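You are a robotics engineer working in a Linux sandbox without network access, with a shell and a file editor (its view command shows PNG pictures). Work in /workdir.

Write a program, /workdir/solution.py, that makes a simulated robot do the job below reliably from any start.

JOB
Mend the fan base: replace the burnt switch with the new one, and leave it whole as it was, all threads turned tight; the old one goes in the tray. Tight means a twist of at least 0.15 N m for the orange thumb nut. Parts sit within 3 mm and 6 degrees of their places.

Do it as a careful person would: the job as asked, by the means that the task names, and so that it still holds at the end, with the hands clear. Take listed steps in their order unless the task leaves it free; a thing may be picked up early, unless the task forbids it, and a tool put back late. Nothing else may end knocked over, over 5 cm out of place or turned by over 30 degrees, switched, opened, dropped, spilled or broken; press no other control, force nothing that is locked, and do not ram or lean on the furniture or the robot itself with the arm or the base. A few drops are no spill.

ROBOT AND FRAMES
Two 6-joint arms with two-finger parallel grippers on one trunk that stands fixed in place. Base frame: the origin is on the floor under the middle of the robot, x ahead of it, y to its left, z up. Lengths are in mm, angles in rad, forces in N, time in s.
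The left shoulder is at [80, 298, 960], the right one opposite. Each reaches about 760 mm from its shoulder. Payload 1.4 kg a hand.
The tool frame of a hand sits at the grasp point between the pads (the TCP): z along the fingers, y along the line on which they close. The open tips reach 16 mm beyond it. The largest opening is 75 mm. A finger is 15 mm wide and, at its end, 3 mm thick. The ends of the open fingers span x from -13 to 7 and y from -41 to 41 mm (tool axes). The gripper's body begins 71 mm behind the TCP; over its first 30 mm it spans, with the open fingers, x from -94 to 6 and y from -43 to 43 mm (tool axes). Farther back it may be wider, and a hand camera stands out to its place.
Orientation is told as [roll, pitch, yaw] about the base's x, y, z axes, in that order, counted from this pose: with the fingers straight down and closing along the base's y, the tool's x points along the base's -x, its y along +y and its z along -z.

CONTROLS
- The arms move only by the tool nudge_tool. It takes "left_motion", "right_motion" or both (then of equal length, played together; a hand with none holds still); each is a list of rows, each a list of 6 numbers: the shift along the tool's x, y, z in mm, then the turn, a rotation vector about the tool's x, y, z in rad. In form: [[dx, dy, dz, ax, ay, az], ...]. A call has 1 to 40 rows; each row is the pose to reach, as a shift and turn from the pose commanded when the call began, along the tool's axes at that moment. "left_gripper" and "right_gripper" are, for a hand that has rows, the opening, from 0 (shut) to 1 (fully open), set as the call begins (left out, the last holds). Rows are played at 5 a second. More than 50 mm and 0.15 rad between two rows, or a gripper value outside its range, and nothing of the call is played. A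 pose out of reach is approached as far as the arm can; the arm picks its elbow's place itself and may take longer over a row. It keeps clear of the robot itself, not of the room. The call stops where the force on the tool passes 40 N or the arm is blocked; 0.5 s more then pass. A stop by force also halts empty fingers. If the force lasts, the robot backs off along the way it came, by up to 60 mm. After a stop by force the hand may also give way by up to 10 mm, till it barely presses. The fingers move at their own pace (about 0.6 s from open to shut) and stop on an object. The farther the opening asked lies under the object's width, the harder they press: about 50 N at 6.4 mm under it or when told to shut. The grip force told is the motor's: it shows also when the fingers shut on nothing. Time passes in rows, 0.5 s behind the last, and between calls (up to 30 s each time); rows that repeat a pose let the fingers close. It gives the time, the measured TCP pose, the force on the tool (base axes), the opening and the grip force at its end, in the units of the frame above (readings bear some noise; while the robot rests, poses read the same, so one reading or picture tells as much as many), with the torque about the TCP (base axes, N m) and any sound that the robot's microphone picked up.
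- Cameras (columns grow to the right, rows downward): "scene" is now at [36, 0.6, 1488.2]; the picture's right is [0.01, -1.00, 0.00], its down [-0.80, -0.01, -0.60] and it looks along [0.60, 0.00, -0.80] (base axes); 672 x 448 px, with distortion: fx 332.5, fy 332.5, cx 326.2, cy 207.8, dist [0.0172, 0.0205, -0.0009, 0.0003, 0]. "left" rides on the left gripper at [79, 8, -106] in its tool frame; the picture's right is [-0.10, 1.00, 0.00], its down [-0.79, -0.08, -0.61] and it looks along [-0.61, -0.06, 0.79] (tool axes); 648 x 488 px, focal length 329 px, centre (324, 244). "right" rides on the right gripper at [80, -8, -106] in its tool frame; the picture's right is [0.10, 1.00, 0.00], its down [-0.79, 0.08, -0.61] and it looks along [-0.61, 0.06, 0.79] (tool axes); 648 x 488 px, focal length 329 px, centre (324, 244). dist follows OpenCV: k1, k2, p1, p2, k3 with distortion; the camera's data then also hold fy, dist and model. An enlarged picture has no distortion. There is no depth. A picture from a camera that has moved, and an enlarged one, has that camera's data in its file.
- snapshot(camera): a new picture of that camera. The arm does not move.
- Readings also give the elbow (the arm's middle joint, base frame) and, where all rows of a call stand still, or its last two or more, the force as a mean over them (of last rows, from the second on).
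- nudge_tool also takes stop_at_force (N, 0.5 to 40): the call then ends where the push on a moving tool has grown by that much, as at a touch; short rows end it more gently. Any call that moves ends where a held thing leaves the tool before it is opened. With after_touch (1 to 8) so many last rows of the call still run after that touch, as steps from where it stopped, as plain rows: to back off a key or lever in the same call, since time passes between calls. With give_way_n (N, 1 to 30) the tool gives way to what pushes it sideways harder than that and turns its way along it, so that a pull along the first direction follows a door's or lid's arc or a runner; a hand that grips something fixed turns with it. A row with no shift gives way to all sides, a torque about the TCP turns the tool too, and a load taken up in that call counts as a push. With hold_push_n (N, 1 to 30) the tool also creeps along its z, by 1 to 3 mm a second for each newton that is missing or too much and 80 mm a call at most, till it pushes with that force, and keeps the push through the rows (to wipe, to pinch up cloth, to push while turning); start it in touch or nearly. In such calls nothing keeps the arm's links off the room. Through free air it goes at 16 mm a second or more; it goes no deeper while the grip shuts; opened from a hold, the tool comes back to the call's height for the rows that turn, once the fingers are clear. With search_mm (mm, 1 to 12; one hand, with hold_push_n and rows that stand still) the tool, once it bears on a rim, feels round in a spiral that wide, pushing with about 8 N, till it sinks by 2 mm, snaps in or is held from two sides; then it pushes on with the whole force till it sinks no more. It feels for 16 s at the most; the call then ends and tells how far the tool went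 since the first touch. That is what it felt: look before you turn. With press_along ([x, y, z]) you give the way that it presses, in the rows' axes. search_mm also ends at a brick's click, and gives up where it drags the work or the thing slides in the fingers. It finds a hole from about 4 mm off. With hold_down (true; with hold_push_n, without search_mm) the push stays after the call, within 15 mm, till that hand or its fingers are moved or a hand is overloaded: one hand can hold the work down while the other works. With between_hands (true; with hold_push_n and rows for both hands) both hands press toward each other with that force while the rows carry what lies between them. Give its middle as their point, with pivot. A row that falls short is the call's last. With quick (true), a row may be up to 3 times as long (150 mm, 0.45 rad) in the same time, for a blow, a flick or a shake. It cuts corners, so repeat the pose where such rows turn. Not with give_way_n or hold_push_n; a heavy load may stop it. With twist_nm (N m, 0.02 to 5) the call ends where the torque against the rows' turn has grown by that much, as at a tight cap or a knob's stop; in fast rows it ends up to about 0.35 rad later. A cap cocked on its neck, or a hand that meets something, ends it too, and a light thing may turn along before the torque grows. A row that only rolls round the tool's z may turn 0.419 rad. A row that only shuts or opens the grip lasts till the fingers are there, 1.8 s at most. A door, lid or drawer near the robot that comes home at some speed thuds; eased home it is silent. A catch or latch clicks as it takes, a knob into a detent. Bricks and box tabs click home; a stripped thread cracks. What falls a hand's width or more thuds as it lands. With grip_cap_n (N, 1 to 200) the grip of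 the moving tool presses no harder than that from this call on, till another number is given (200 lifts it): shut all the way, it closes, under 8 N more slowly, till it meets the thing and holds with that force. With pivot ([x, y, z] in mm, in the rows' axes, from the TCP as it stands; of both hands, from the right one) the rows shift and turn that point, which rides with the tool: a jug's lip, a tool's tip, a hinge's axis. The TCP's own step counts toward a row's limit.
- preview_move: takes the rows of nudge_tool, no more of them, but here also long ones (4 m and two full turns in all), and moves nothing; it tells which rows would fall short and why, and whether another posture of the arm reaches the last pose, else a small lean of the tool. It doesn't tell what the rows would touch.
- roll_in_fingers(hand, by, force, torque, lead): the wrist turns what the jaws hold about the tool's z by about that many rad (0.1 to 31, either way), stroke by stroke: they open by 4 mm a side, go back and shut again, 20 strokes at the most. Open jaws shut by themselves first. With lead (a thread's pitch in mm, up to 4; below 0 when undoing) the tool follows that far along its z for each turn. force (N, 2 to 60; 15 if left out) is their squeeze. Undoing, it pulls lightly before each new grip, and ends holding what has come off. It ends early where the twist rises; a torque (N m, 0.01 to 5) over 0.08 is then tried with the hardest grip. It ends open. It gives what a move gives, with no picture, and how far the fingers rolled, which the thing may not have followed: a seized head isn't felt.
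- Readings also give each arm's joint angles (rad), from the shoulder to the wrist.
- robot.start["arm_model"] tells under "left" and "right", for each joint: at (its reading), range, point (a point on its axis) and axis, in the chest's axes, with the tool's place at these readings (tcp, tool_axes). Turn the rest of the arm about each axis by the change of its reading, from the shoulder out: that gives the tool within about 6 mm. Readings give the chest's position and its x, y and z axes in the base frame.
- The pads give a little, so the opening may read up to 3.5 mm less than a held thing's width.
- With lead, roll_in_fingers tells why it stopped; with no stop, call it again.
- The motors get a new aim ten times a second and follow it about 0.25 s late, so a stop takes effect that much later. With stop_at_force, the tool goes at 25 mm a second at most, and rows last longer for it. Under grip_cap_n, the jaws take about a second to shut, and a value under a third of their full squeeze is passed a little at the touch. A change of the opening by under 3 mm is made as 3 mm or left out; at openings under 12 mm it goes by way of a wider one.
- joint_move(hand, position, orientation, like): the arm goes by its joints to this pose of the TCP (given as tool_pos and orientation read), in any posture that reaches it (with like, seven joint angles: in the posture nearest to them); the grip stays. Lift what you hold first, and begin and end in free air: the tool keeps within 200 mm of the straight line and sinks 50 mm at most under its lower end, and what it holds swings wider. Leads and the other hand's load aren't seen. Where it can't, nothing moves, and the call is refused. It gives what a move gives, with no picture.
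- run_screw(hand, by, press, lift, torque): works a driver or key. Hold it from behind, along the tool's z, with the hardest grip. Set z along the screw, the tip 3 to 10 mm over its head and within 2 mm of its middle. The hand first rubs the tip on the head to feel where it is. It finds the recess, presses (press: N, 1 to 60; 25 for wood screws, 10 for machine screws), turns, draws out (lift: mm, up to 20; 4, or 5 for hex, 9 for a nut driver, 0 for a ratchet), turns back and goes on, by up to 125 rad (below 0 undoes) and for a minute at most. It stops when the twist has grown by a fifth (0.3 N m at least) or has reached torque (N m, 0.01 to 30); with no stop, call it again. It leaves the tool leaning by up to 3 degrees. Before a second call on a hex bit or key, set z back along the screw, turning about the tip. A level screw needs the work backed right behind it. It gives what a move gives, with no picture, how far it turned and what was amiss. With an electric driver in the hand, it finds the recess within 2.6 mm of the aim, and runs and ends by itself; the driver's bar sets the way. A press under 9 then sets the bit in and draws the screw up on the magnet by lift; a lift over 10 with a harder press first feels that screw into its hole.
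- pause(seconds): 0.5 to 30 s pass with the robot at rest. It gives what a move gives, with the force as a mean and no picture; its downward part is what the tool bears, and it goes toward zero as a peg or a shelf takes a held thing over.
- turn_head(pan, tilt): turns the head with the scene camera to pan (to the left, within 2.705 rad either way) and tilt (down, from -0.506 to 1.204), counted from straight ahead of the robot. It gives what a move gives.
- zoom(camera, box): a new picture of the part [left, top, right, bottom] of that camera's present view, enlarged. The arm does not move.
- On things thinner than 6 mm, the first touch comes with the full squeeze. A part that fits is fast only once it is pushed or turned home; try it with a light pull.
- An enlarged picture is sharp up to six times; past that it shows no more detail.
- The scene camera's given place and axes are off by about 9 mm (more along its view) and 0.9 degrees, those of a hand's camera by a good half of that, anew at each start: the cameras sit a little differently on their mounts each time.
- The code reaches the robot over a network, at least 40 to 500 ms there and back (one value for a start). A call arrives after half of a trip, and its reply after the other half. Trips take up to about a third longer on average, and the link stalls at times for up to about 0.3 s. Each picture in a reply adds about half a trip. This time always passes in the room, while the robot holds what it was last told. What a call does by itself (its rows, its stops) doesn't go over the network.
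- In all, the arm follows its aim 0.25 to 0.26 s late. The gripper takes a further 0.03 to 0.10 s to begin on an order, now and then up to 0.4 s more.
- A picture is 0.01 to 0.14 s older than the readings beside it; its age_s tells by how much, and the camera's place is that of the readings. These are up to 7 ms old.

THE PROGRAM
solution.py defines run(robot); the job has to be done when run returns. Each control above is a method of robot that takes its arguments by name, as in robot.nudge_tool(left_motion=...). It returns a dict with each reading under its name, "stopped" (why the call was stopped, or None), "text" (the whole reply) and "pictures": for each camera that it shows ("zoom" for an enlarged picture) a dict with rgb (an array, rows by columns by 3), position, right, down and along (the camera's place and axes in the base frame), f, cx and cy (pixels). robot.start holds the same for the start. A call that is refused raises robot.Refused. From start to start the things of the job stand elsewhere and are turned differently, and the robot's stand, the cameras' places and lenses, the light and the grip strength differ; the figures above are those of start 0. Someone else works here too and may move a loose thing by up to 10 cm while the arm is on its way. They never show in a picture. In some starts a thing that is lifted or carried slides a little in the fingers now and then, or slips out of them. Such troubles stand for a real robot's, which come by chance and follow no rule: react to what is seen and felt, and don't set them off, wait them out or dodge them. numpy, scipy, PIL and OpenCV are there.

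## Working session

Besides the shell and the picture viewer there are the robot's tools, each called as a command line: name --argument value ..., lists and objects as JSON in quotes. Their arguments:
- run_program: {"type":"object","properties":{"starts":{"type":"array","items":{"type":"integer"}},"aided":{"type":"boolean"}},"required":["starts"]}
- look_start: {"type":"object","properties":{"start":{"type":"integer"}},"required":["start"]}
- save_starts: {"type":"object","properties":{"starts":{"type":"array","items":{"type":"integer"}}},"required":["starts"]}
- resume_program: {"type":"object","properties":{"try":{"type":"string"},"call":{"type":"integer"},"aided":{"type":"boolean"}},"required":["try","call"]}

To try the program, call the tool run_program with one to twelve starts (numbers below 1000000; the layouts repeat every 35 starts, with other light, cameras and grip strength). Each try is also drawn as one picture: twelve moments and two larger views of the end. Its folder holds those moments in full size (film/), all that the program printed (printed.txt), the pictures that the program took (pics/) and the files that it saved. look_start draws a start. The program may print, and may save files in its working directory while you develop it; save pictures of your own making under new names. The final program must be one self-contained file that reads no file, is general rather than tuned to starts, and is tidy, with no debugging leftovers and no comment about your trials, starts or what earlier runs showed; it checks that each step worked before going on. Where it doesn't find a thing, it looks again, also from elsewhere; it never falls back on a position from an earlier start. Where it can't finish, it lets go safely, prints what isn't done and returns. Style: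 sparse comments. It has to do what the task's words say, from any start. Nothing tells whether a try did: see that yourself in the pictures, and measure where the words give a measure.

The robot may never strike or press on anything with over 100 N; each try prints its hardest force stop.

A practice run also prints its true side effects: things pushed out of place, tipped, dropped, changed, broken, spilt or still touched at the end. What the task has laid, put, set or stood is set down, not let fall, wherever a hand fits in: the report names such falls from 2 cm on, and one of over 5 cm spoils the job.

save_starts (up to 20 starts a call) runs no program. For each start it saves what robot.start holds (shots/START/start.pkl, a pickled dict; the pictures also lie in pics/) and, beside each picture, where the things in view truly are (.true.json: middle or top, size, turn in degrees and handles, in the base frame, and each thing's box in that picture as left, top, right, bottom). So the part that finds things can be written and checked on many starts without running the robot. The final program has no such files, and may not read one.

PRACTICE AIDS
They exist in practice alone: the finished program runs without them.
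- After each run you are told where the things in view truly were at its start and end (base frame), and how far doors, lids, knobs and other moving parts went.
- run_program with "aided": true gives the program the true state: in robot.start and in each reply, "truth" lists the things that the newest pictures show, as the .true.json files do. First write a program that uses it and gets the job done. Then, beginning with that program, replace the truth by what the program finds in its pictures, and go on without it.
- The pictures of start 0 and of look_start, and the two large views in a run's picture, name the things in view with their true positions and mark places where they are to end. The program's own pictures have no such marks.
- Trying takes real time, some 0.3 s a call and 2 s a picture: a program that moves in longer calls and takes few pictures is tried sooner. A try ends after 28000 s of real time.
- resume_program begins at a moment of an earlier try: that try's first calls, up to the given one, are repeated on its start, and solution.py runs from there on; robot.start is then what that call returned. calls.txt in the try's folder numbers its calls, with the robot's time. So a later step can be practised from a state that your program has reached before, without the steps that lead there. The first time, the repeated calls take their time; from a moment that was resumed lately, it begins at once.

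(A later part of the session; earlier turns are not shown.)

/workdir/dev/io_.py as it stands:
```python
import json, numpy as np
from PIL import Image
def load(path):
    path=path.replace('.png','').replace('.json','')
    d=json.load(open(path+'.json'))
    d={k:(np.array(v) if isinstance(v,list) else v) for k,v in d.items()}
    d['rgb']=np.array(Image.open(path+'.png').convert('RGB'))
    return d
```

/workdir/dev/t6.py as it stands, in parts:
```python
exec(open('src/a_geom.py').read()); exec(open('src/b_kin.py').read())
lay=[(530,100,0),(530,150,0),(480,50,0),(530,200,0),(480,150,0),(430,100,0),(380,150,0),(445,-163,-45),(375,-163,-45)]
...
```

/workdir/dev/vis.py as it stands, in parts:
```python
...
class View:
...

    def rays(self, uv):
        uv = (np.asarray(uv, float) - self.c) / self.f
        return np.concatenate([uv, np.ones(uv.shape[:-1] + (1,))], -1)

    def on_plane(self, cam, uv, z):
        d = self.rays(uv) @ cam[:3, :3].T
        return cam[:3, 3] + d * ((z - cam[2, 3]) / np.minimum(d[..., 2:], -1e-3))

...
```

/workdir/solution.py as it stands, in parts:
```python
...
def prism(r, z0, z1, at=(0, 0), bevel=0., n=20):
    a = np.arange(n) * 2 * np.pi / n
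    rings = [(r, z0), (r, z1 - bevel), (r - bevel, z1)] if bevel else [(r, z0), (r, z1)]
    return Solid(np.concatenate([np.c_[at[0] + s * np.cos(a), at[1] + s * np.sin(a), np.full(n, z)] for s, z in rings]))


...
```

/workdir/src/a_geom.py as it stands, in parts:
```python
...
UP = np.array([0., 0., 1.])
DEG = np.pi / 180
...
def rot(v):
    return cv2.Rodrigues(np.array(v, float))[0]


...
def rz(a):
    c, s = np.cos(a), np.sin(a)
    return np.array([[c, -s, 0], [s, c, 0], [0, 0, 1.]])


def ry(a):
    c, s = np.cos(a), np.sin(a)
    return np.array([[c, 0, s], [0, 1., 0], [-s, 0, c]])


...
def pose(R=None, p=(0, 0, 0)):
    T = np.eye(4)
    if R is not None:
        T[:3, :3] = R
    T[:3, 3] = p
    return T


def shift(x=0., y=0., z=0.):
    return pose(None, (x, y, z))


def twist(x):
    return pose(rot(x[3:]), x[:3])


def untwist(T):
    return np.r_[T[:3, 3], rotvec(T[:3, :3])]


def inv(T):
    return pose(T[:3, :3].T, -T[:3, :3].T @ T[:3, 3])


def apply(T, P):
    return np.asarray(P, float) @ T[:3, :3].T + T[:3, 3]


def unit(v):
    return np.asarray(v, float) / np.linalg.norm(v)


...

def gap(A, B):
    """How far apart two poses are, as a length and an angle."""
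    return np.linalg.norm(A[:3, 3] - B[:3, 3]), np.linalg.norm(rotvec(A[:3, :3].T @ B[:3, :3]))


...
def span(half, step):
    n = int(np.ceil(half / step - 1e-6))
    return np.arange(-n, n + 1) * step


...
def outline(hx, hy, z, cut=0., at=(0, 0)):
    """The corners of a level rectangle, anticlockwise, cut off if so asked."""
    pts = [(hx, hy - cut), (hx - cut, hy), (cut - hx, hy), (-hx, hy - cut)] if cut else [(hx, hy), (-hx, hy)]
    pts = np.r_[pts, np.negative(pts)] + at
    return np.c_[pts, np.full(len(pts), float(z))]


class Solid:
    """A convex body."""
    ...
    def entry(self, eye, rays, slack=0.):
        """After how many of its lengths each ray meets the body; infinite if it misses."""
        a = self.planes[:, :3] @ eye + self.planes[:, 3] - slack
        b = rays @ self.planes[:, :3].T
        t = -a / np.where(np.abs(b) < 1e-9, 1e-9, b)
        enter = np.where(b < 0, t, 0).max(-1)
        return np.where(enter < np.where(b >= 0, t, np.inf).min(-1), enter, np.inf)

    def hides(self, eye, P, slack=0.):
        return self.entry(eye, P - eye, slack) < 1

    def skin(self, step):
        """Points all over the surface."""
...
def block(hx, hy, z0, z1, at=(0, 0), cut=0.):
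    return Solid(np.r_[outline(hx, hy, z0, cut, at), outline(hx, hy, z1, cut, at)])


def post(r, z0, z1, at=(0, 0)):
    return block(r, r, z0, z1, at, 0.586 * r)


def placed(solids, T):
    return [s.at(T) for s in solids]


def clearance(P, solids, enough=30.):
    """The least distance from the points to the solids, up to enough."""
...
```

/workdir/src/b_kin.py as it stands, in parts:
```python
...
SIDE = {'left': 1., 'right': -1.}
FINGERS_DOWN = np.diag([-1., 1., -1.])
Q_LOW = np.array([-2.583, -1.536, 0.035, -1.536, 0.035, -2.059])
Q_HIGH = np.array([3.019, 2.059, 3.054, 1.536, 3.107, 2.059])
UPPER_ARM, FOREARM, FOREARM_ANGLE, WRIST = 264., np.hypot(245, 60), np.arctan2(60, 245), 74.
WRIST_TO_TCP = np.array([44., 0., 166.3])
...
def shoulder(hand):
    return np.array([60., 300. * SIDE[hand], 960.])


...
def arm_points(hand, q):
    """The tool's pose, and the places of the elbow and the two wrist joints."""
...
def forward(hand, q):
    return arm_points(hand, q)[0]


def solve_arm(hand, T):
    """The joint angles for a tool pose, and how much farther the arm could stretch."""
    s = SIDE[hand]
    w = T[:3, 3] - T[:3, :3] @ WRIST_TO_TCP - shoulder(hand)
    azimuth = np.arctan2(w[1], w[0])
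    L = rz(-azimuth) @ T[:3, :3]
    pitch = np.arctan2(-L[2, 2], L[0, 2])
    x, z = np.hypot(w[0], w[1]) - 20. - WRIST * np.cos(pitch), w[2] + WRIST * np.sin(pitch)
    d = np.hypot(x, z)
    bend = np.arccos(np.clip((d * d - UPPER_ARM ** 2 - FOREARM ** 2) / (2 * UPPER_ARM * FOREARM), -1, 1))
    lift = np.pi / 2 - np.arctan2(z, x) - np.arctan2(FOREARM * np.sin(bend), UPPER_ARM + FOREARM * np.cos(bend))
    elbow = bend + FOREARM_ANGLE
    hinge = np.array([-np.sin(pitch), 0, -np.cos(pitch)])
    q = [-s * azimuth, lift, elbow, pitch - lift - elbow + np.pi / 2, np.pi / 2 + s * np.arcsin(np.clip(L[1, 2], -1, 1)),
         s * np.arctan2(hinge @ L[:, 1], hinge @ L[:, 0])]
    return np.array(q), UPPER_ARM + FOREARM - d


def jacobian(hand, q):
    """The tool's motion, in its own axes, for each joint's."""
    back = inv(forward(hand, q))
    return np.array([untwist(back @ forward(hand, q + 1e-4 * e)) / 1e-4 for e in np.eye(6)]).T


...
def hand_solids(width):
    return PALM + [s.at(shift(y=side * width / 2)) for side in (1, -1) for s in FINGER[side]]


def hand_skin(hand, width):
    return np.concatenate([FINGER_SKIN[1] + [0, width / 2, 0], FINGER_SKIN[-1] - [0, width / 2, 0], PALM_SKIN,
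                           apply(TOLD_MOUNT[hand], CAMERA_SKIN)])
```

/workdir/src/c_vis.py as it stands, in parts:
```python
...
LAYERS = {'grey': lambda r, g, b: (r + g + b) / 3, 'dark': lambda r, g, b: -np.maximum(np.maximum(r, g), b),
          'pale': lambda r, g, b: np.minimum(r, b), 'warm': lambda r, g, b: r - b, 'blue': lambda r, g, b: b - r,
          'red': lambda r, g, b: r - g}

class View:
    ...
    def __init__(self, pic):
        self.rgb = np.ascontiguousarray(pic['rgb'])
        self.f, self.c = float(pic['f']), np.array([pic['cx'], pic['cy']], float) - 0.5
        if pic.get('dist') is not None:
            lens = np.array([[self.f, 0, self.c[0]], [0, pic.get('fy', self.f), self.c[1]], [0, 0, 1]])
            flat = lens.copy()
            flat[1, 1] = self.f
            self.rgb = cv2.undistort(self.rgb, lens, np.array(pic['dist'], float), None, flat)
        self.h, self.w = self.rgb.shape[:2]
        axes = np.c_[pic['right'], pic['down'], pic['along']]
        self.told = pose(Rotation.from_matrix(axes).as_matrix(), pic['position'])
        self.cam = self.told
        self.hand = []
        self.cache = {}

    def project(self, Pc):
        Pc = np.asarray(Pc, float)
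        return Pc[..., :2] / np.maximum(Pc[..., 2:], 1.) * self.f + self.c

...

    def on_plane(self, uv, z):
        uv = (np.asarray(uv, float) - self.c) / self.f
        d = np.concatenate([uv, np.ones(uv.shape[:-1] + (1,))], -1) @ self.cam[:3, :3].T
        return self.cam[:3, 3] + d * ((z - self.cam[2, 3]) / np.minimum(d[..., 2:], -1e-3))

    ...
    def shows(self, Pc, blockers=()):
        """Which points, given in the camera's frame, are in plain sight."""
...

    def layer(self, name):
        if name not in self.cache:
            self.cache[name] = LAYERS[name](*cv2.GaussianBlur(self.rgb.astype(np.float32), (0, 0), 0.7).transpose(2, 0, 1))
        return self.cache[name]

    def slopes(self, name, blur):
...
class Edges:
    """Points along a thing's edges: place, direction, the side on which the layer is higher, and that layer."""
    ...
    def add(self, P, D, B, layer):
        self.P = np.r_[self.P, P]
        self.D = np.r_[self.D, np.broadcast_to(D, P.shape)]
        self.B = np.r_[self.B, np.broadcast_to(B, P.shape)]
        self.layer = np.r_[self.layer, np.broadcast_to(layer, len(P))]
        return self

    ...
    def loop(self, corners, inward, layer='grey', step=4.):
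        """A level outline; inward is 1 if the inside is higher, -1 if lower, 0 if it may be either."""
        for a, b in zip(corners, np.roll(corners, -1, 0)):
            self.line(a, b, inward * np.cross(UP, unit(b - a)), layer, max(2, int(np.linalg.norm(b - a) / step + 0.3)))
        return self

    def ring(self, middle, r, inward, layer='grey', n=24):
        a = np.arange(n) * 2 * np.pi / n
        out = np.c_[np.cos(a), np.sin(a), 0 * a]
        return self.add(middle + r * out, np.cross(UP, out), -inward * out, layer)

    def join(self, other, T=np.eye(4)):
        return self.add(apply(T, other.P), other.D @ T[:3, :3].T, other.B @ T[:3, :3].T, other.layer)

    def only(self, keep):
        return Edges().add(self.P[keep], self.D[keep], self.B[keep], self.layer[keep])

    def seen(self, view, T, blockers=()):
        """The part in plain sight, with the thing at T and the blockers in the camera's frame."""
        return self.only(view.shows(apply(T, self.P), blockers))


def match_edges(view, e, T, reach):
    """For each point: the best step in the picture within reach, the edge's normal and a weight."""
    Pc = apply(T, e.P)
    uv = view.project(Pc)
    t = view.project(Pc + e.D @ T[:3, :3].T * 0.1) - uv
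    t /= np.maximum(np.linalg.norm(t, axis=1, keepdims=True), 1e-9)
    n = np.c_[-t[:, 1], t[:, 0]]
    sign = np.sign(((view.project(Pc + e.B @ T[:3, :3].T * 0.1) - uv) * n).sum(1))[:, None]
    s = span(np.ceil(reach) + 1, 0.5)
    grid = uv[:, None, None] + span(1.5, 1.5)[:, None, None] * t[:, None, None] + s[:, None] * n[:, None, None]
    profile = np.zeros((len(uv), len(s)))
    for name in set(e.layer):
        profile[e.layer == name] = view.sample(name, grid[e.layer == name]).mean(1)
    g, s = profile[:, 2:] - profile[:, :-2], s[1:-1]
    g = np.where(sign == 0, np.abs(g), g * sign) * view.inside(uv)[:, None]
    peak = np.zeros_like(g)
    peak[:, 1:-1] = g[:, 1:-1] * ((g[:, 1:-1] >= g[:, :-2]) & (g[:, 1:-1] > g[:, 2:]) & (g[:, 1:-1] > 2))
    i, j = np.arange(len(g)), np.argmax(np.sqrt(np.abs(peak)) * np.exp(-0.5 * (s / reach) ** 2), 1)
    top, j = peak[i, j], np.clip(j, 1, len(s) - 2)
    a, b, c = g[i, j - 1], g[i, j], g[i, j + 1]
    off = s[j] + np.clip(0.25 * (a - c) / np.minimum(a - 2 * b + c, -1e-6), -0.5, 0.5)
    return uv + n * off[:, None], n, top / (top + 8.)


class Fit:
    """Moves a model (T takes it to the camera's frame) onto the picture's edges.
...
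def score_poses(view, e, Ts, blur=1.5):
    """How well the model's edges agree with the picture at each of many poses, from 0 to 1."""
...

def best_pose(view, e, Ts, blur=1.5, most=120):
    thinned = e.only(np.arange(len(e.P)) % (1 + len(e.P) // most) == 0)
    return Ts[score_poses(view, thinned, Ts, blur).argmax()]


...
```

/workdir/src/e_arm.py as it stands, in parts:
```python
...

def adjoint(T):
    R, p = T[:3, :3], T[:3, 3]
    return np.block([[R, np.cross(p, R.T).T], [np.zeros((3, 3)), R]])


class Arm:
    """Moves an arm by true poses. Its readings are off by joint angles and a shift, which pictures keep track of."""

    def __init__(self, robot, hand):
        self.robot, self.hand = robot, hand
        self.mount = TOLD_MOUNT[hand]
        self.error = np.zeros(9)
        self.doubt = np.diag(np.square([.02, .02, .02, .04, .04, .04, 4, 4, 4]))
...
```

```bash
cd /workdir && cat > dev/m7.py <<'E'
exec(open('/workdir/dev/lib.py').read())
for s in (4,0,1,10):
    R=np.load(f'runs/014_start{s}/rows.npy')[:50]; R=R[R[:,18]>0]
    tau=[];lag=R[:,6:12]-R[:,:6]
    for r in R:
        T=forward('left',r[6:12]); J=jacobian('left',r[6:12]); tau.append(J.T@np.r_[T[:3,:3].T@r[12:15]/1000,T[:3,:3].T@r[15:18]])
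    tau=np.array(tau)
    print(s,[f'{np.polyfit(lag[:,j],tau[:,j],1)[0]:.0f} r{np.corrcoef(lag[:,j],tau[:,j])[0,1]:.2f} sd{tau[:,j].std():.2f}' for j in range(6)])
E
python3 dev/m7.py; grep -a -B7 "^touch \(0\|40\|58\)" runs/015*/log.txt | cut -c1-150 | grep -av sight
```

```text
4 ['14 r0.22 sd0.08', '-5 r-0.09 sd0.22', '-10 r-0.05 sd0.62', '-19 r-0.26 sd0.49', '4 r0.52 sd0.05', '1 r0.25 sd0.03']
0 ['12 r0.23 sd0.09', '-16 r-0.32 sd0.22', '44 r0.32 sd0.61', '-4 r-0.06 sd0.48', '-0 r-0.04 sd0.03', '2 r0.62 sd0.03']
1 ['28 r0.40 sd0.12', '-8 r-0.15 sd0.22', '-4 r-0.02 sd0.62', '-24 r-0.29 sd0.50', '1 r0.18 sd0.05', '3 r0.67 sd0.04']
10 ['20 r0.34 sd0.10', '-13 r-0.33 sd0.23', '47 r0.29 sd0.65', '-26 r-0.30 sd0.52', '3 r0.50 sd0.06', '1 r0.19 sd0.03']
  10.7 l n2 gNone at [-39.9 249.   28.2] lag [ 0.1 -0.9  2.2] [-0.4 -0.   0.2] F [-1.7 -0.5  0.9] M [-0.05  0.02  0.01] w 33.5 0.0  
  11.7 l n2 gNone at [-39.1 248.7  25.3] lag [ 0.9 -1.3  2.3] [-0.4 -0.   0.1] F [0.2 0.5 1.3] M [-0.04  0.01 -0.01] w 33.5 0.0  
  12.9 l n2 gNone at [-39.9 248.7  22.3] lag [ 0.2 -1.2  2.3] [-0.4 -0.   0.1] F [-0.4  0.3  0.8] M [-0.01  0.02  0.03] w 33.5 0.1  
  13.9 l n2 gNone at [-39.9 248.4  19.4] lag [ 0.2 -1.6  2.4] [-0.4 -0.   0.1] F [-1.2  0.4  0.4] M [-0.02  0.02  0.01] w 33.5 0.2  
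  14.9 l n2 gNone at [-40.2 248.7  16.3] lag [-0.  -1.2  2.3] [-0.4 -0.   0.1] F [-0.4  0.7  1. ] M [-0.03  0.02 -0.01] w 33.5 0.0  
  15.9 l n2 gNone at [-40.5 248.6  14.2] lag [-0.3 -1.4  3.2] [-0.3  0.   0.1] F [0.2 0.  4.1] M [ 0.02 -0.01  0.01] w 33.5 0.2  
  16.9 l n2 gNone at [-40.6 249.   13.2] lag [-0.3 -1.   5.2] [-0.2  0.2  0.1] F [-2.4 -1.6  8.3] M [ 0.03 -0.13  0.01] w 33.5 0.1  
touch 0 model low -2.874978895309596 tips 17.93670633855311 lean now 0.031112194194434024 [-2.4 -1.6  8.3] [ 0.03 -0.13  0.01]
--
  22.2 l n2 gNone at [-41.  249.4  26.3] lag [-0.9 -0.7 -0.2] [0.4 0.9 0.2] F [1.3 0.5 0.6] M [0.02 0.07 0.03] w 33.5 0.0  
  23.2 l n2 gNone at [-41.6 249.2  24.5] lag [-1.6 -0.9  1.1] [0.4 0.6 0.2] F [-0.1 -0.7  0.3] M [0.03 0.05 0.03] w 33.5 0.1  
  24.2 l n2 gNone at [-41.9 250.1  21. ] lag [-1.8  0.1  0.6] [0.3 0.7 0.3] F [-0.5 -0.7  2. ] M [0.02 0.04 0.01] w 33.5 0.0  
  25.2 l n2 gNone at [-41.9 249.8  17.9] lag [-1.8 -0.2  0.5] [0.3 0.7 0.1] F [-0.9 -0.6  0.4] M [0.   0.02 0.03] w 33.5 0.1  
  26.2 l n2 gNone at [-42.  249.9  15.8] lag [-1.9 -0.1  1.4] [0.1 0.8 0.3] F [-4.2 -0.4  3.9] M [ 0.07 -0.05  0.03] w 33.5 0.0  
  27.2 l n2 gNone at [-42.3 247.8  15.4] lag [-2.2 -2.2  3.9] [-0.3  0.7  0.1] F [-2.9 -0.2  6.5] M [ 0.06 -0.03  0.04] w 33.5 0.0  
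  28.2 l n2 gNone at [-42.  247.8  14.7] lag [-2.  -2.2  6.2] [-1.   0.6  0.1] F [-6.3  0.2 12.8] M [ 0.1  -0.1   0.07] w 33.2 0.1  
touch 40 model low -2.0034557863853024 tips 31.88830286332302 lean now 40.53600623611816 [-6.3  0.2 12.8] [ 0.1  -0.1   0.07]
--
  43.8 l n2 gNone at [-40.7 250.6  36.2] lag [-0.5  0.7  1.2] [0.5 0.8 0.3] F [-0.5 -0.1  0.7] M [0.04 0.03 0.02] w 33.5 0.1  
  44.8 l n2 gNone at [-41.1 250.7  32.6] lag [-0.9  0.8  0.6] [0.4 0.9 0.3] F [-0.9 -0.6  1.2] M [0.04 0.05 0.01] w 33.5 0.0  
  45.8 l n2 gNone at [-41.1 250.8  29.5] lag [-0.9  0.9  0.5] [0.4 0.9 0.3] F [0.4 0.4 1.8] M [0.03 0.05 0.01] w 33.5 0.1  
  46.8 l n2 gNone at [-41.2 251.1  26.4] lag [-1.   1.2  0.4] [0.4 0.9 0.3] F [-0.1  0.3  0.2] M [0.04 0.06 0.05] w 33.5 0.1  
  47.8 l n2 gNone at [-41.3 250.9  23. ] lag [-1.  1.  0.] [0.4 0.9 0.3] F [-1.2  0.1  1.1] M [-0.01  0.06 -0.02] w 33.5 0.1  
  48.8 l n2 gNone at [-41.6 250.7  20.7] lag [-1.3  0.8  0.7] [0.5 0.9 0.2] F [0.4 0.1 4.7] M [0.61 0.44 0.05] w 33.5 0.1  
  49.8 l n2 gNone at [-42.3 250.6  20.1] lag [-2.   0.8  3. ] [0.4 0.9 0.2] F [-1.6 -1.6  9.9] M [1.19 0.82 0.12] w 33.5 0.0  
touch 58 model low -8.543249354603063 tips 40.34432702863171 lean now 57.1419414336746 [-1.6 -1.6  9.9] [1.19 0.82 0.12]
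--
  55.5 l n2 gNone at [-39.9 248.2  27.1] lag [ 0.1 -1.8  1.1] [-0.5  0.1 -0.3] F [-0.1 -0.4  1.7] M [-0.04  0.04  0.  ] w 33.5 0.0  
  56.5 l n2 gNone at [-40.  248.2  24.4] lag [ 0.  -1.8  1.4] [-0.5  0.1 -0.3] F [ 0.9 -0.6  1. ] M [-0.03  0.04 -0.02] w 33.5 0.0  
  57.5 l n2 gNone at [-39.7 248.6  22. ] lag [ 0.3 -1.4  2. ] [-0.5  0.1 -0.3] F [0.1 0.3 0.5] M [-0.02  0.05 -0.06] w 33.5 0.0  
  58.6 l n2 gNone at [-40.7 248.8  18.7] lag [-0.7 -1.2  1.7] [-0.5  0.1 -0.3] F [-0.8  0.2  0.6] M [-0.02  0.03  0.01] w 33.5 0.0  
  59.6 l n2 gNone at [-40.5 248.4  18. ] lag [-0.5 -1.6  4. ] [-0.5  0.1 -0.3] F [-1.5 -0.7  4.9] M [0.01 0.   0.  ] w 33.5 0.1  
  60.6 l n2 gNone at [-41.  249.1  17. ] lag [-1.  -0.9  6. ] [-0.1  0.1 -0.2] F [-2.4 -1.9  9.6] M [ 0.03 -0.04 -0.02] w 33.5 0.0  
touch 0 model low 0.9829333088326848 tips 21.796215498793458 lean now 0.028627964217065295 [-2.4 -1.9  9.6] [ 0.03 -0.04 -0.02]
```

```bash
cd /workdir && python3 - <<'E'
s=open('src/a_geom.py').read()
s=s.replace('''def untwist(T):''','''def twists(X):
    T = np.tile(np.eye(4), (len(X), 1, 1))
    T[:, :3, :3], T[:, :3, 3] = Rotation.from_rotvec(X[:, 3:]).as_matrix(), X[:, :3]
    return T


def untwist(T):''')
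s=s.replace('''def apply(T, P):''','''def adjoint(T):
    R, p = T[:3, :3], T[:3, 3]
    return np.block([[R, np.cross(p, R.T).T], [np.zeros((3, 3)), R]])


def spread_about(frame, sigmas):
    """The covariance of a twist whose parts are independent in the given frame."""
    A = adjoint(frame) * sigmas
    return A @ A.T


def apply(T, P):''')
s=s.replace('''def gap(A, B):''','''def turned(T, a):
    """The pose turned about the vertical through its own origin."""
    return pose(rz(a) @ T[:3, :3], T[:3, 3])


def raised(T, h):
    return shift(z=h) @ T


def swing(a, b):
    """The least turn that takes direction a to direction b."""
    axis = np.cross(a, b)
    angle = np.arctan2(np.linalg.norm(axis), a @ b)
    return rot(unit(axis if np.linalg.norm(axis) > 1e-9 else np.cross(a, np.roll(a, 1))) * angle)


def gap(A, B):''')
s=s.replace('''def placed(solids, T):''','''def prism(r, z0, z1, at=(0, 0), bevel=0., n=16):
    a = np.arange(n) * 2 * np.pi / n
    rings = [(r, z0), (r, z1 - bevel), (r - bevel, z1)] if bevel else [(r, z0), (r, z1)]
    return Solid(np.concatenate([np.c_[at[0] + s * np.cos(a), at[1] + s * np.sin(a), np.full(n, z)] for s, z in rings]))


def rod(a, b, r):
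    return post(r, -r / 2, np.linalg.norm(b - a) + r / 2).at(pose(swing(UP, unit(b - a)), a))


def walls(outer, inner, depth):
    sides = [np.array([outer[i - 1], outer[i], inner[i - 1], inner[i]]) for i in range(len(outer))]
    return [Solid(np.r_[top, top - depth * UP]) for top in sides]


def placed(solids, T):''')
open('src/a_geom.py','w').write(s)

s=open('src/b_kin.py').read()
old=s[s.index("def solve_arm"):s.index("def jacobian")]
new='''def solve_arm(hand, T):
    """The joint angles for one tool pose or many; out of reach, the elbow is straight."""
    s, R = SIDE[hand], T[..., :3, :3]
    w = T[..., :3, 3] - R @ WRIST_TO_TCP - shoulder(hand)
    azimuth = np.arctan2(w[..., 1], w[..., 0])
    c, n = np.cos(azimuth)[..., None], np.sin(azimuth)[..., None]
    ahead, aside, up = c * R[..., 0, :] + n * R[..., 1, :], c * R[..., 1, :] - n * R[..., 0, :], R[..., 2, :]
    pitch = np.arctan2(-up[..., 2], ahead[..., 2])
    x, z = np.hypot(w[..., 0], w[..., 1]) - 20. - WRIST * np.cos(pitch), w[..., 2] + WRIST * np.sin(pitch)
    bend = np.arccos(np.clip((x * x + z * z - UPPER_ARM ** 2 - FOREARM ** 2) / (2 * UPPER_ARM * FOREARM), -1, 1))
    lift = np.pi / 2 - np.arctan2(z, x) - np.arctan2(FOREARM * np.sin(bend), UPPER_ARM + FOREARM * np.cos(bend))
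    elbow = bend + FOREARM_ANGLE
    hinge = -np.sin(pitch)[..., None] * ahead - np.cos(pitch)[..., None] * up
    return np.stack([-s * azimuth, lift, elbow, pitch - lift - elbow + np.pi / 2,
                     np.pi / 2 + s * np.arcsin(np.clip(aside[..., 2], -1, 1)), s * np.arctan2(hinge[..., 1], hinge[..., 0])], -1)


'''
s=s.replace(old,new)
s=s.replace("Q_LOW = np.array([-2.583, -1.536, 0.035, -1.536, 0.035, -2.059])\nQ_HIGH = np.array([3.019, 2.059, 3.054, 1.536, 3.107, 2.059])",
"# A nearly straight elbow spoils the force readings, so it stays bent.\nQ_LOW = np.array([-1.9, -1.47, 0.64, -1.47, 0.2, -2.])\nQ_HIGH = np.array([1.9, 2., 2.9, 1.48, 2.94, 2.])\nQ_REST = np.array([-0.8, 0.1, 1.6, 1.3, np.pi / 2, 0.])")
s+='''

def arm_solids(hand, T):
    elbow, hinge, wrist = arm_points(hand, solve_arm(hand, T))[1]
    return [rod(shoulder(hand), elbow, 55), rod(elbow, hinge, 50), rod(hinge, wrist, 45)] + placed(hand_solids(75), T)


SHELF = block(165, 430, 500, 850)
TRUNK = [SHELF, post(50, 850, 1450)] + [post(58, 850, 990, shoulder(hand)[:2]) for hand in SIDE]
'''
open('src/b_kin.py','w').write(s)

s=open('src/c_vis.py').read()
s=s.replace("""'warm': lambda r, g, b: r - b, 'blue': lambda r, g, b: b - r,
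          'red': lambda r, g, b: r - g}""","""'orange': lambda r, g, b: r - b, 'blue': lambda r, g, b: b - r,
          'red': lambda r, g, b: r - g}


def ratio(a, b):
    return (a - b) / (a + b + 8)


TINTS = {'blue': lambda r, g, b: (ratio(b, r) - 0.16) / 0.07,
         'red': lambda r, g, b: (ratio(r, g) - ratio(g, b) - 0.16) / 0.08,
         'orange': lambda r, g, b: np.minimum(ratio(g, b) - 0.28, ratio(r, g) - 0.06) / 0.05,
         'dark': lambda r, g, b: (0.5 - np.maximum(r, b) / np.percentile(g, 85)) / 0.15}""")
s=s.replace('''    def on_plane(self, uv, z):
        uv = (np.asarray(uv, float) - self.c) / self.f
        d = np.concatenate([uv, np.ones(uv.shape[:-1] + (1,))], -1) @ self.cam[:3, :3].T
''','''    def rays(self, uv):
        uv = (np.asarray(uv, float) - self.c) / self.f
        return np.concatenate([uv, np.ones(uv.shape[:-1] + (1,))], -1)

    def on_plane(self, uv, z):
        d = self.rays(uv) @ self.cam[:3, :3].T
''')
s=s.replace('''    def layer(self, name):
        if name not in self.cache:
            self.cache[name] = LAYERS[name](*cv2.GaussianBlur(self.rgb.astype(np.float32), (0, 0), 0.7).transpose(2, 0, 1))
        return self.cache[name]
''','''    def box(self, P, margin):
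        """The part of the picture to enlarge so that it shows these points, with a margin in mm."""
        Pc = apply(inv(self.cam), P)
        uv, size = self.project(Pc), np.array([self.w, self.h])
        share = (np.ptp(uv, axis=0) + 2 * margin * self.f / max(Pc[:, 2].min(), 50)) / size
        half = size * np.clip(share.max(), 1 / 6, 1) / 2
        middle = np.clip((uv.min(0) + uv.max(0)) / 2, half, size - half)
        return [int(round(x)) for x in np.r_[middle - half, middle + half]]

    def layer(self, name):
        if name not in self.cache:
            self.cache[name] = LAYERS[name](*self.channels)
        return self.cache[name]

    def tint(self, name):
        """From -1 to 1, how surely each pixel has this colour."""
        if (name,) not in self.cache:
            self.cache[name, ] = np.clip(TINTS[name](*self.channels), -1, 1).astype(np.float32)
        return self.cache[name, ]

    def mask(self, solids, grow=0):
        """The pixels that solids in the room cover."""
        mask = np.zeros((self.h, self.w), np.uint8)
        for s in placed(solids, inv(self.cam)):
            if s.corners[:, 2].min() > 1:
                cv2.fillConvexPoly(mask, cv2.convexHull(self.project(s.corners).round().astype(np.int32)), 1)
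            else:
                coarse = np.moveaxis(np.mgrid[0:self.h:4, 0:self.w:4][::-1], 0, 2) + 1.5
                mask |= cv2.resize(np.isfinite(s.entry(np.zeros(3), self.rays(coarse))).astype(np.uint8), (self.w, self.h))
        return cv2.dilate(mask, np.ones((2 * grow + 1,) * 2, np.uint8)) > 0
''')
s=s.replace("self.rgb = cv2.undistort(self.rgb, lens, np.array(pic['dist'], float), None, flat)\n        self.h, self.w = self.rgb.shape[:2]",
"maps = cv2.initUndistortRectifyMap(lens, np.array(pic['dist'], float), None, flat, self.rgb.shape[1::-1], cv2.CV_32FC1)\n            self.rgb = cv2.remap(self.rgb, *maps, cv2.INTER_LINEAR, borderMode=cv2.BORDER_REPLICATE)\n        self.h, self.w = self.rgb.shape[:2]\n        self.channels = cv2.GaussianBlur(self.rgb.astype(np.float32), (0, 0), 0.7).transpose(2, 0, 1)")
old=s[s.index("def match_edges"):s.index("    sign = np.sign(((view.project(Pc + e.B")]
new='''def edge_normals(view, e, T):
    Pc = apply(T, e.P)
    t = view.project(Pc + e.D @ T[:3, :3].T * 0.1) - view.project(Pc)
    return np.c_[-t[:, 1], t[:, 0]] / np.maximum(np.linalg.norm(t, axis=1, keepdims=True), 1e-9)


def edge_motion(view, e, T, n):
    """How far each point moves across its edge in the picture for each part of a twist."""
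    Pc = apply(T, e.P)
    G = np.c_[n, -(n * Pc[:, :2]).sum(1) / Pc[:, 2]] * (view.f / Pc[:, 2:]) @ T[:3, :3]
    return np.c_[G, np.cross(e.P, G)]


def match_edges(view, e, T, reach):
    """For each point: the best step in the picture within reach, the edge's normal and a weight."""
    Pc, n = apply(T, e.P), edge_normals(view, e, T)
    uv, t = view.project(Pc), n[:, ::-1] * [1, -1]
'''
s=s.replace(old,new)
s=s.replace('''                Pc = apply(T, e.P)
                r = ((view.project(Pc) - q) * n).sum(1)
                G = np.c_[n, -(n * Pc[:, :2]).sum(1) / Pc[:, 2]] * (view.f / Pc[:, 2:]) @ T[:3, :3]
                J = np.c_[G, np.cross(e.P, G)]
''','''                r = ((view.project(apply(T, e.P)) - q) * n).sum(1)
                J = edge_motion(view, e, T, n)
''')
s=s.replace('''    def seen(self, view, T, blockers=()):''','''    def thinned(self, most):
        return self.only(np.arange(len(self.P)) % (1 + len(self.P) // most) == 0)

    def seen(self, view, T, blockers=()):''')
s=s.replace('''def best_pose(view, e, Ts, blur=1.5, most=120):
    thinned = e.only(np.arange(len(e.P)) % (1 + len(e.P) // most) == 0)
    return Ts[score_poses(view, thinned, Ts, blur).argmax()]''','''def best_pose(view, e, Ts, blur=1.5):
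    return Ts[score_poses(view, e.thinned(120), Ts, blur).argmax()]''')
open('src/c_vis.py','w').write(s)
E
cat > src/d_body.py <<'E'


# ---------------------------------------------------------------- finding shapes in pictures

class Shape:
    """Convex pieces, each with its colour (None: its edges are not looked for), and marks on them."""

    def __init__(self, pieces, step, marks=None):
        self.pieces, self.marks = pieces, marks or Edges()
        self.solids, self.colours = [s for s, _ in pieces], np.array([c or '' for _, c in pieces])
        self.corners = np.concatenate([s.corners for s in self.solids])
        self.middle = (self.corners.min(0) + self.corners.max(0)) / 2
        self.radius = np.linalg.norm(self.corners - self.middle, axis=1).max()
        rows = []
        for k in np.flatnonzero(self.colours):
            hull = ConvexHull(self.solids[k].corners)
            normals = hull.equations[:, :3]
            for (i, j), other in np.ndenumerate(hull.neighbors):
                if other > i and normals[i] @ normals[other] < 0.999:
                    a, b = hull.points[np.sort(np.delete(hull.simplices[i], j))]
                    n = max(1, round(np.linalg.norm(b - a) / step))
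                    rows += [np.r_[a + (b - a) * (m + 0.75) / (n + 0.5), unit(b - a), normals[i], normals[other], k] for m in range(n)]
        self.rows = np.reshape(rows, (-1, 13))

    def edges(self, eye):
        """The outlines, folds and marks that are seen from a point."""
        P, D, N1, N2, owner = np.split(self.rows, [3, 6, 9, 12], 1)
        sight = (eye - P) / np.linalg.norm(eye - P, axis=1, keepdims=True)
        a, b = (sight * N1).sum(1), (sight * N2).sum(1)
        rim = a * b < 0
        fold = (np.minimum(a, b) > 0.2) & ((N1 * N2).sum(1) < 0.6)
        P, D, out, colour, rim = (x[rim | fold] for x in (P, D, N1 + N2, self.colours[owner[:, 0].astype(int)], rim))
        plain = rim & (colour != 'grey')
        for s, c in self.pieces:
            plain &= ~((colour == c) & np.isfinite(s.entry(eye, P + 0.7 * out - eye)))
        e = Edges().add(P, D, -out * plain[:, None], np.where(plain, colour, 'grey')).join(self.marks)
        return e.only(~np.any([s.hides(eye, e.P, -0.15) for s in self.solids], 0))

    def paint(self, T, rays):
        """The colour that each of the camera's rays meets, with the shape at T in the camera's frame."""
        depth = np.array([s.entry(inv(T)[:3, 3], rays @ T[:3, :3]) for s in self.solids])
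        return np.where(np.isfinite(depth.min(0)), self.colours[depth.argmin(0)], '')


def track(view, shape, expected, spread, blockers=()):
    """Fits a shape that is expected at a pose, within the spread; all is in the camera's frame."""
    def edges(T):
        return shape.edges(inv(T)[:3, 3]).seen(view, T, placed(blockers, T @ inv(expected)))

    e = edges(expected)
    if len(e.P) < 12:
        return Fit(view, Edges(), expected, [], spread)
    root = np.linalg.cholesky(spread + 1e-10 * np.eye(6))
    J = edge_motion(view, e, expected, edge_normals(view, e, expected)) @ root
    sizes, modes = np.linalg.eigh(J.T @ J / len(J))
    sizes, modes = np.sqrt(np.maximum(sizes[2:], 1e-6)), root @ modes[:, 2:]
    step = 1.5
    while np.prod(2 * np.floor(2.5 * sizes / step) + 1) > 5000:
        step *= 1.15
    grid = np.reshape(np.meshgrid(*[span(np.floor(2.5 * s / step), 1) * step / s for s in sizes]), (4, -1)).T
    tries = expected @ twists(grid @ modes.T)
    scores = score_poses(view, e.thinned(140), tries, round(max(1., 0.6 * step), 1)) * np.exp(-0.015 * (grid ** 2).sum(1))
    fine = np.clip(view.f / 600, 1, 1.6)
    fits = []
    for _ in range(3):
        k = scores.argmax()
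        rough = Fit(view, edges(tries[k]), tries[k], [2 * step + 3, 1.5 * step + 2, step + 2], 3 * spread, expected)
        fits.append(Fit(view, edges(rough.T), rough.T, np.array([4, 3, 2, 2]) * fine, 2 * spread, expected))
        scores[np.linalg.norm((grid - grid[k]) * sizes, axis=1) < 2.5 * step] = 0
        if fits[-1].share > 0.7:
            break
    return max(fits, key=lambda fit: fit.share * fit.count)


def window(view, shape, T, size, n):
    """A square grid of pixels round a shape, so many of its radii wide."""
    middle = apply(T, shape.middle)
    line = (np.arange(n) - (n - 1) / 2) * size * shape.radius * view.f / middle[2] / n
    return (view.project(middle) + np.dstack(np.meshgrid(line, line))).astype(np.float32)


def tints_in(view, shape, uv, depth, blockers):
    """The picture's colours on a grid of pixels; 0 where something stands before that depth."""
    clear = view.shows(view.rays(uv).reshape(-1, 3) * depth, blockers).reshape(uv.shape[:2])
    blur = max(0.3, (uv[0, 1, 0] - uv[0, 0, 0]) / 2.5)
    return {c: cv2.remap(cv2.GaussianBlur(view.tint(c), (0, 0), blur), uv, None, cv2.INTER_LINEAR) * clear
            for c in set(shape.colours) & set(TINTS)}


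def stencil(painted, colour):
    """Weights that favour the colour where it is painted and its absence just outside."""
    own = (painted == colour).astype(np.float32)
    around = cv2.dilate(own, np.ones((5, 5))) * (painted == '')
    return (own - 0.5 * around) * (0.5 if colour == 'dark' else 1)


def likeness(view, shape, T, blockers=()):
    """From -1 to 1, how well the picture's colours agree with the shape at T."""
    uv = window(view, shape, T, 2.4, 40)
    painted = shape.paint(T, view.rays(uv))
    tints = tints_in(view, shape, uv, apply(T, shape.middle)[2] - 0.5 * shape.radius, blockers)
    pairs = [(stencil(painted, c) * (t != 0), t) for c, t in tints.items()]
    return sum((w * t).sum() for w, t in pairs) / (sum(np.abs(w).sum() for w, _ in pairs) + 10)


def likely_poses(view, shape, tries, blockers=(), count=4):
    """Slides each of the poses, which share a middle, over the picture's colours, and gives the best few."""
    middle = apply(tries[0], shape.middle)
    uv = window(view, shape, tries[0], 4.8, 56)
    tints = tints_in(view, shape, uv, middle[2] - shape.radius, blockers)
    rays = view.rays(uv[14:42, 14:42])
    found = []
    for T in tries:
        painted = shape.paint(T, rays)
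        scores = sum(cv2.matchTemplate(t.astype(np.float32), stencil(painted, c).astype(np.float32), cv2.TM_CCORR) for c, t in tints.items())
        _, score, _, at = cv2.minMaxLoc(scores)
        found.append((score, shift(*(np.array(at) - 14) * 4.8 * shape.radius / 56) @ T))
    best = []
    for _, T in sorted(found, key=lambda pair: -pair[0]):
        if len(best) < count and all(gap(T, other)[1] > 0.4 for other in best):
            best.append(T)
    return best
E
cat > src/e_parts.py <<'E'


# ---------------------------------------------------------------- the things

STUDS = [(-56., 68.), (56., -68.)]
HALF_TURN = pose(rz(np.pi))
SOCKET = pose(rz(-np.pi / 2), (0, -4, 39))
X_AXIS, Y_AXIS = np.eye(3)[:2]


def housing_shape():
    outer, inner = outline(90, 100, 80, 20), outline(86.8, 96.8, 80, 18.4)
    solids = walls(outer, inner, 62) + [block(90, 100, 12, 24, cut=20), block(105, 135, 0, 12), block(23, 54, 24, 30.7),
                                        block(9, 12.5, 30, 39, (0, -4)), post(4.8, 30, 50, (0, 19))]
    marks = Edges().loop(outer, 1, 'pale').loop(inner, -1, 'pale').loop(outline(105, 135, 12), 1, 'orange', 8)
    marks.loop(outline(23, 54, 30.7), -1, 'pale', 6).loop(outline(9.05, 12.55, 39, at=(0, -4)), 1, step=2)
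    for x in (1, -1):
        solids.append(block(22, 16, 12, 66, (0, 116 * x)))
        for y in (1, -1):
            solids += [post(5.8, 24, 76, (56 * x, 68 * y)), post(5.4, 24, 66 if x == y else 60, (33 * x, 46 * y))]
            marks.ring(np.array([56 * x, 68 * y, 76]), 6, 1, 'pale', 12)
    return Shape([(s, None) for s in solids] + [(prism(2.95, 76, 88.7, at, 0.6, 12), 'orange') for at in STUDS], 2, marks)


def switch_shape(body, top, button):
    """The origin is under the middle of the body, x along the button, with the plug below."""
    along = pose(ry(np.pi / 2), (0, 0, 8))
    plug = Solid(np.r_[outline(8.2, 4.1, 0.5), outline(8.2, 4.1, -5.7), outline(7.1, 3, -7.1)])
    return Shape([(block(11, 8, 0, 16), body), (block(10.15, 8.2, 12.2, 16.3, (1.15, 0)), top), (plug, 'dark'),
                  (prism(4.55, 15.3, 23.2, bevel=0.8).at(along), button), (prism(2.1, 10, 16, n=8).at(along), top)], 1.5)


def cover_shape():
    marks = Edges()
    for x, y in STUDS:
        marks.ring(np.array([x, y, 0]), 4.5, 0, n=12)
    return Shape([(block(85.5, 95.5, -4, 0, cut=17.7), 'dark'), (block(18.5, 56, -1, 41), 'dark')], 4, marks)


def battery_shape():
    return Shape([(block(12, 48.5, 0, 52), 'dark'), (block(8.1, 40, 51, 52.2), 'orange')], 3)


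def carrier_shape():
    marks = Edges().ring(np.array([33, 46, 0]), 3.8, 0, n=12).ring(np.array([-33, -46, 0]), 3.8, 0, n=12)
    return Shape([(block(42, 58, -3, 0), 'dark'), (block(15.3, 52, -1, 11), 'dark')], 4, marks)


def tray_shape():
    rim = outline(60.3, 45.5, 28, 7)
    solids = walls(rim, outline(55, 40, 28, 6), 28) + [block(56, 41, 0, 4, cut=6)]
    return Shape([(s, None) for s in solids], 4, Edges().loop(rim, 1, 'red'))


def leaflet_shape():
    a, b, c, d = [-96, 210, 2], [-96, -210, 2], [55, -210, 265], [55, 210, 265]
    marks = Edges().line(a, b, UP, n=24).line(b, c, Y_AXIS, n=16).line(c, d, -UP, n=24).line(d, a, -Y_AXIS, n=16)
    return Shape([(Solid([a, b, c, d, [97, 210, 0], [97, -210, 0]]), None)], 4, marks)


class Thing:
    """Something in the room; pose is where it was last seen or put."""

    def __init__(self, name, shape, at=None):
        self.name, self.shape, self.pose = name, shape, at

    @property
    def solids(self):
        return [] if self.pose is None else placed(self.shape.solids, self.pose)

    @property
    def middle(self):
        return apply(self.pose, self.shape.middle)


class Part(Thing):
    """A thing that is carried.

    downs: the directions that may point down when it lies. holds: for each way of gripping it, the point between
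    the pads, the line on which they close, the width there and how far ahead of the TCP that point lies.
    twins: how many turns about its z look alike. lift: how far it goes straight up from its seat."""

    def __init__(self, name, shape, colour, downs, holds, squeeze, lift, twins=1, weight=0., step=10 * DEG):
        super().__init__(name, shape)
        self.colour, self.squeeze, self.lift, self.twins, self.weight, self.step = colour, squeeze, lift, twins, weight, step
        self.small = shape.radius < 30
        self.skin = np.concatenate([s.skin(4 if self.small else 10) for s in shape.solids])
        self.home = self.arm = self.in_hand = None
        self.seated, self.lost = True, False
        self.rests, self.slack = zip(*[self.resting(unit(down)) for down in downs])
        self.ring = round(2 * np.pi / step)
        grips, widths = [], []
        for point, axis, width, ahead in holds:
            for y in (axis, -axis):
                for angle in np.arange(self.ring) * step:
                    z = rot(y * angle) @ (X_AXIS if y[2] else -UP)
                    R = np.c_[np.cross(y, z), y, z]
                    grips.append(pose(R, point - R @ [1, 0, ahead]))
                    widths.append(width)
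        self.grips, self.widths = np.array(grips), np.array(widths)
        self.usable = np.array([clearance(apply(G, hand_skin('left', self.opening(w))), shape.solids, 5) > 1
                                for G, w in zip(grips, widths)])

    def opening(self, width):
        return min(75., width + (14 if self.small else 22))

    def resting(self, down):
        """Its pose when it lies on the face nearest to down, and how far off that it may be let go."""
        hull = Solid(self.shape.corners)
        normal = hull.planes[(hull.planes[:, :3] @ down).argmax(), :3]
        R = swing(normal, -UP)
        centre = max(self.shape.solids, key=lambda s: np.ptp(s.corners, axis=0).prod()).middle
        P = (self.shape.corners - centre) @ R.T
        height = -P[:, 2].min()
        foot = ConvexHull(P[P[:, 2] < 0.4 - height, :2])
        return pose(R, height * UP - R @ centre), 0.55 * np.arctan2(-foot.equations[:, 2].max(), height)

    def nearest_twin(self, T, like):
        return min((T @ pose(rz(2 * np.pi * k / self.twins)) for k in range(self.twins)), key=lambda W: gap(W, like)[1])


def make_switch(name, shape, colour):
    holds = [((0, 0, 8.5), Y_AXIS, 16, 12.5), ((6.1, 0, 8), X_AXIS, 34, 12.5), ((0, 0, 4.6), UP, 23.3, 12.5)]
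    return Part(name, shape, colour, [-UP, Y_AXIS, -Y_AXIS, UP, -X_AXIS], holds, 25, 45, step=5 * DEG)


def make_nut(name):
    holds = [((0, 0, 7.5), rz(a) @ X_AXIS, 25.5, 12.) for a in np.arange(6) * 30 * DEG] + [((0, 0, 7.5), UP, 15, 8.)]
    side = rz(np.pi / 2 + np.pi / 16) @ X_AXIS
    return Part(name, Shape([(prism(12.75, 0, 15), 'orange')], 2.5), 'orange', [-UP, UP, side], holds, 20, 30, 12)


def make_cover():
    return Part('cover', cover_shape(), 'dark', [-UP], [((0, 0, 25), X_AXIS, 37, 0.)], 40, 55, 2, 1.5)


def make_battery():
    holds = [((0, 0, 32), X_AXIS, 24, 2.), ((0, 0, 26), UP, 52, 8.)]
    return Part('battery', battery_shape(), 'dark', [-UP, X_AXIS, -X_AXIS, Y_AXIS, -Y_AXIS], holds, 40, 40, 2, 3.5)


def make_carrier():
    return Part('carrier', carrier_shape(), 'dark', [-UP], [((0, 0, 6), X_AXIS, 30.6, 13.)], 40, 40, 2, 1.)


def make_stack():
    """The battery, sitting so tight in its carrier that they move as one."""
    battery, carrier = battery_shape(), carrier_shape()
    shape = Shape(battery.pieces + carrier.pieces, 3.5, carrier.marks)
    return Part('battery with carrier', shape, 'dark', [-UP], [((0, 0, 32), X_AXIS, 24, 2.)], 40, 40, 2, 4.5)
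E
git init -q 2>/dev/null; git mv -k src/e_arm.py src/f_arm.py 2>/dev/null; [ -f src/e_arm.py ] && mv src/e_arm.py src/f_arm.py; rm -rf .git; ls src
```

```text
a_geom.py
b_kin.py
c_vis.py
d_body.py
e_parts.py
f_arm.py
```

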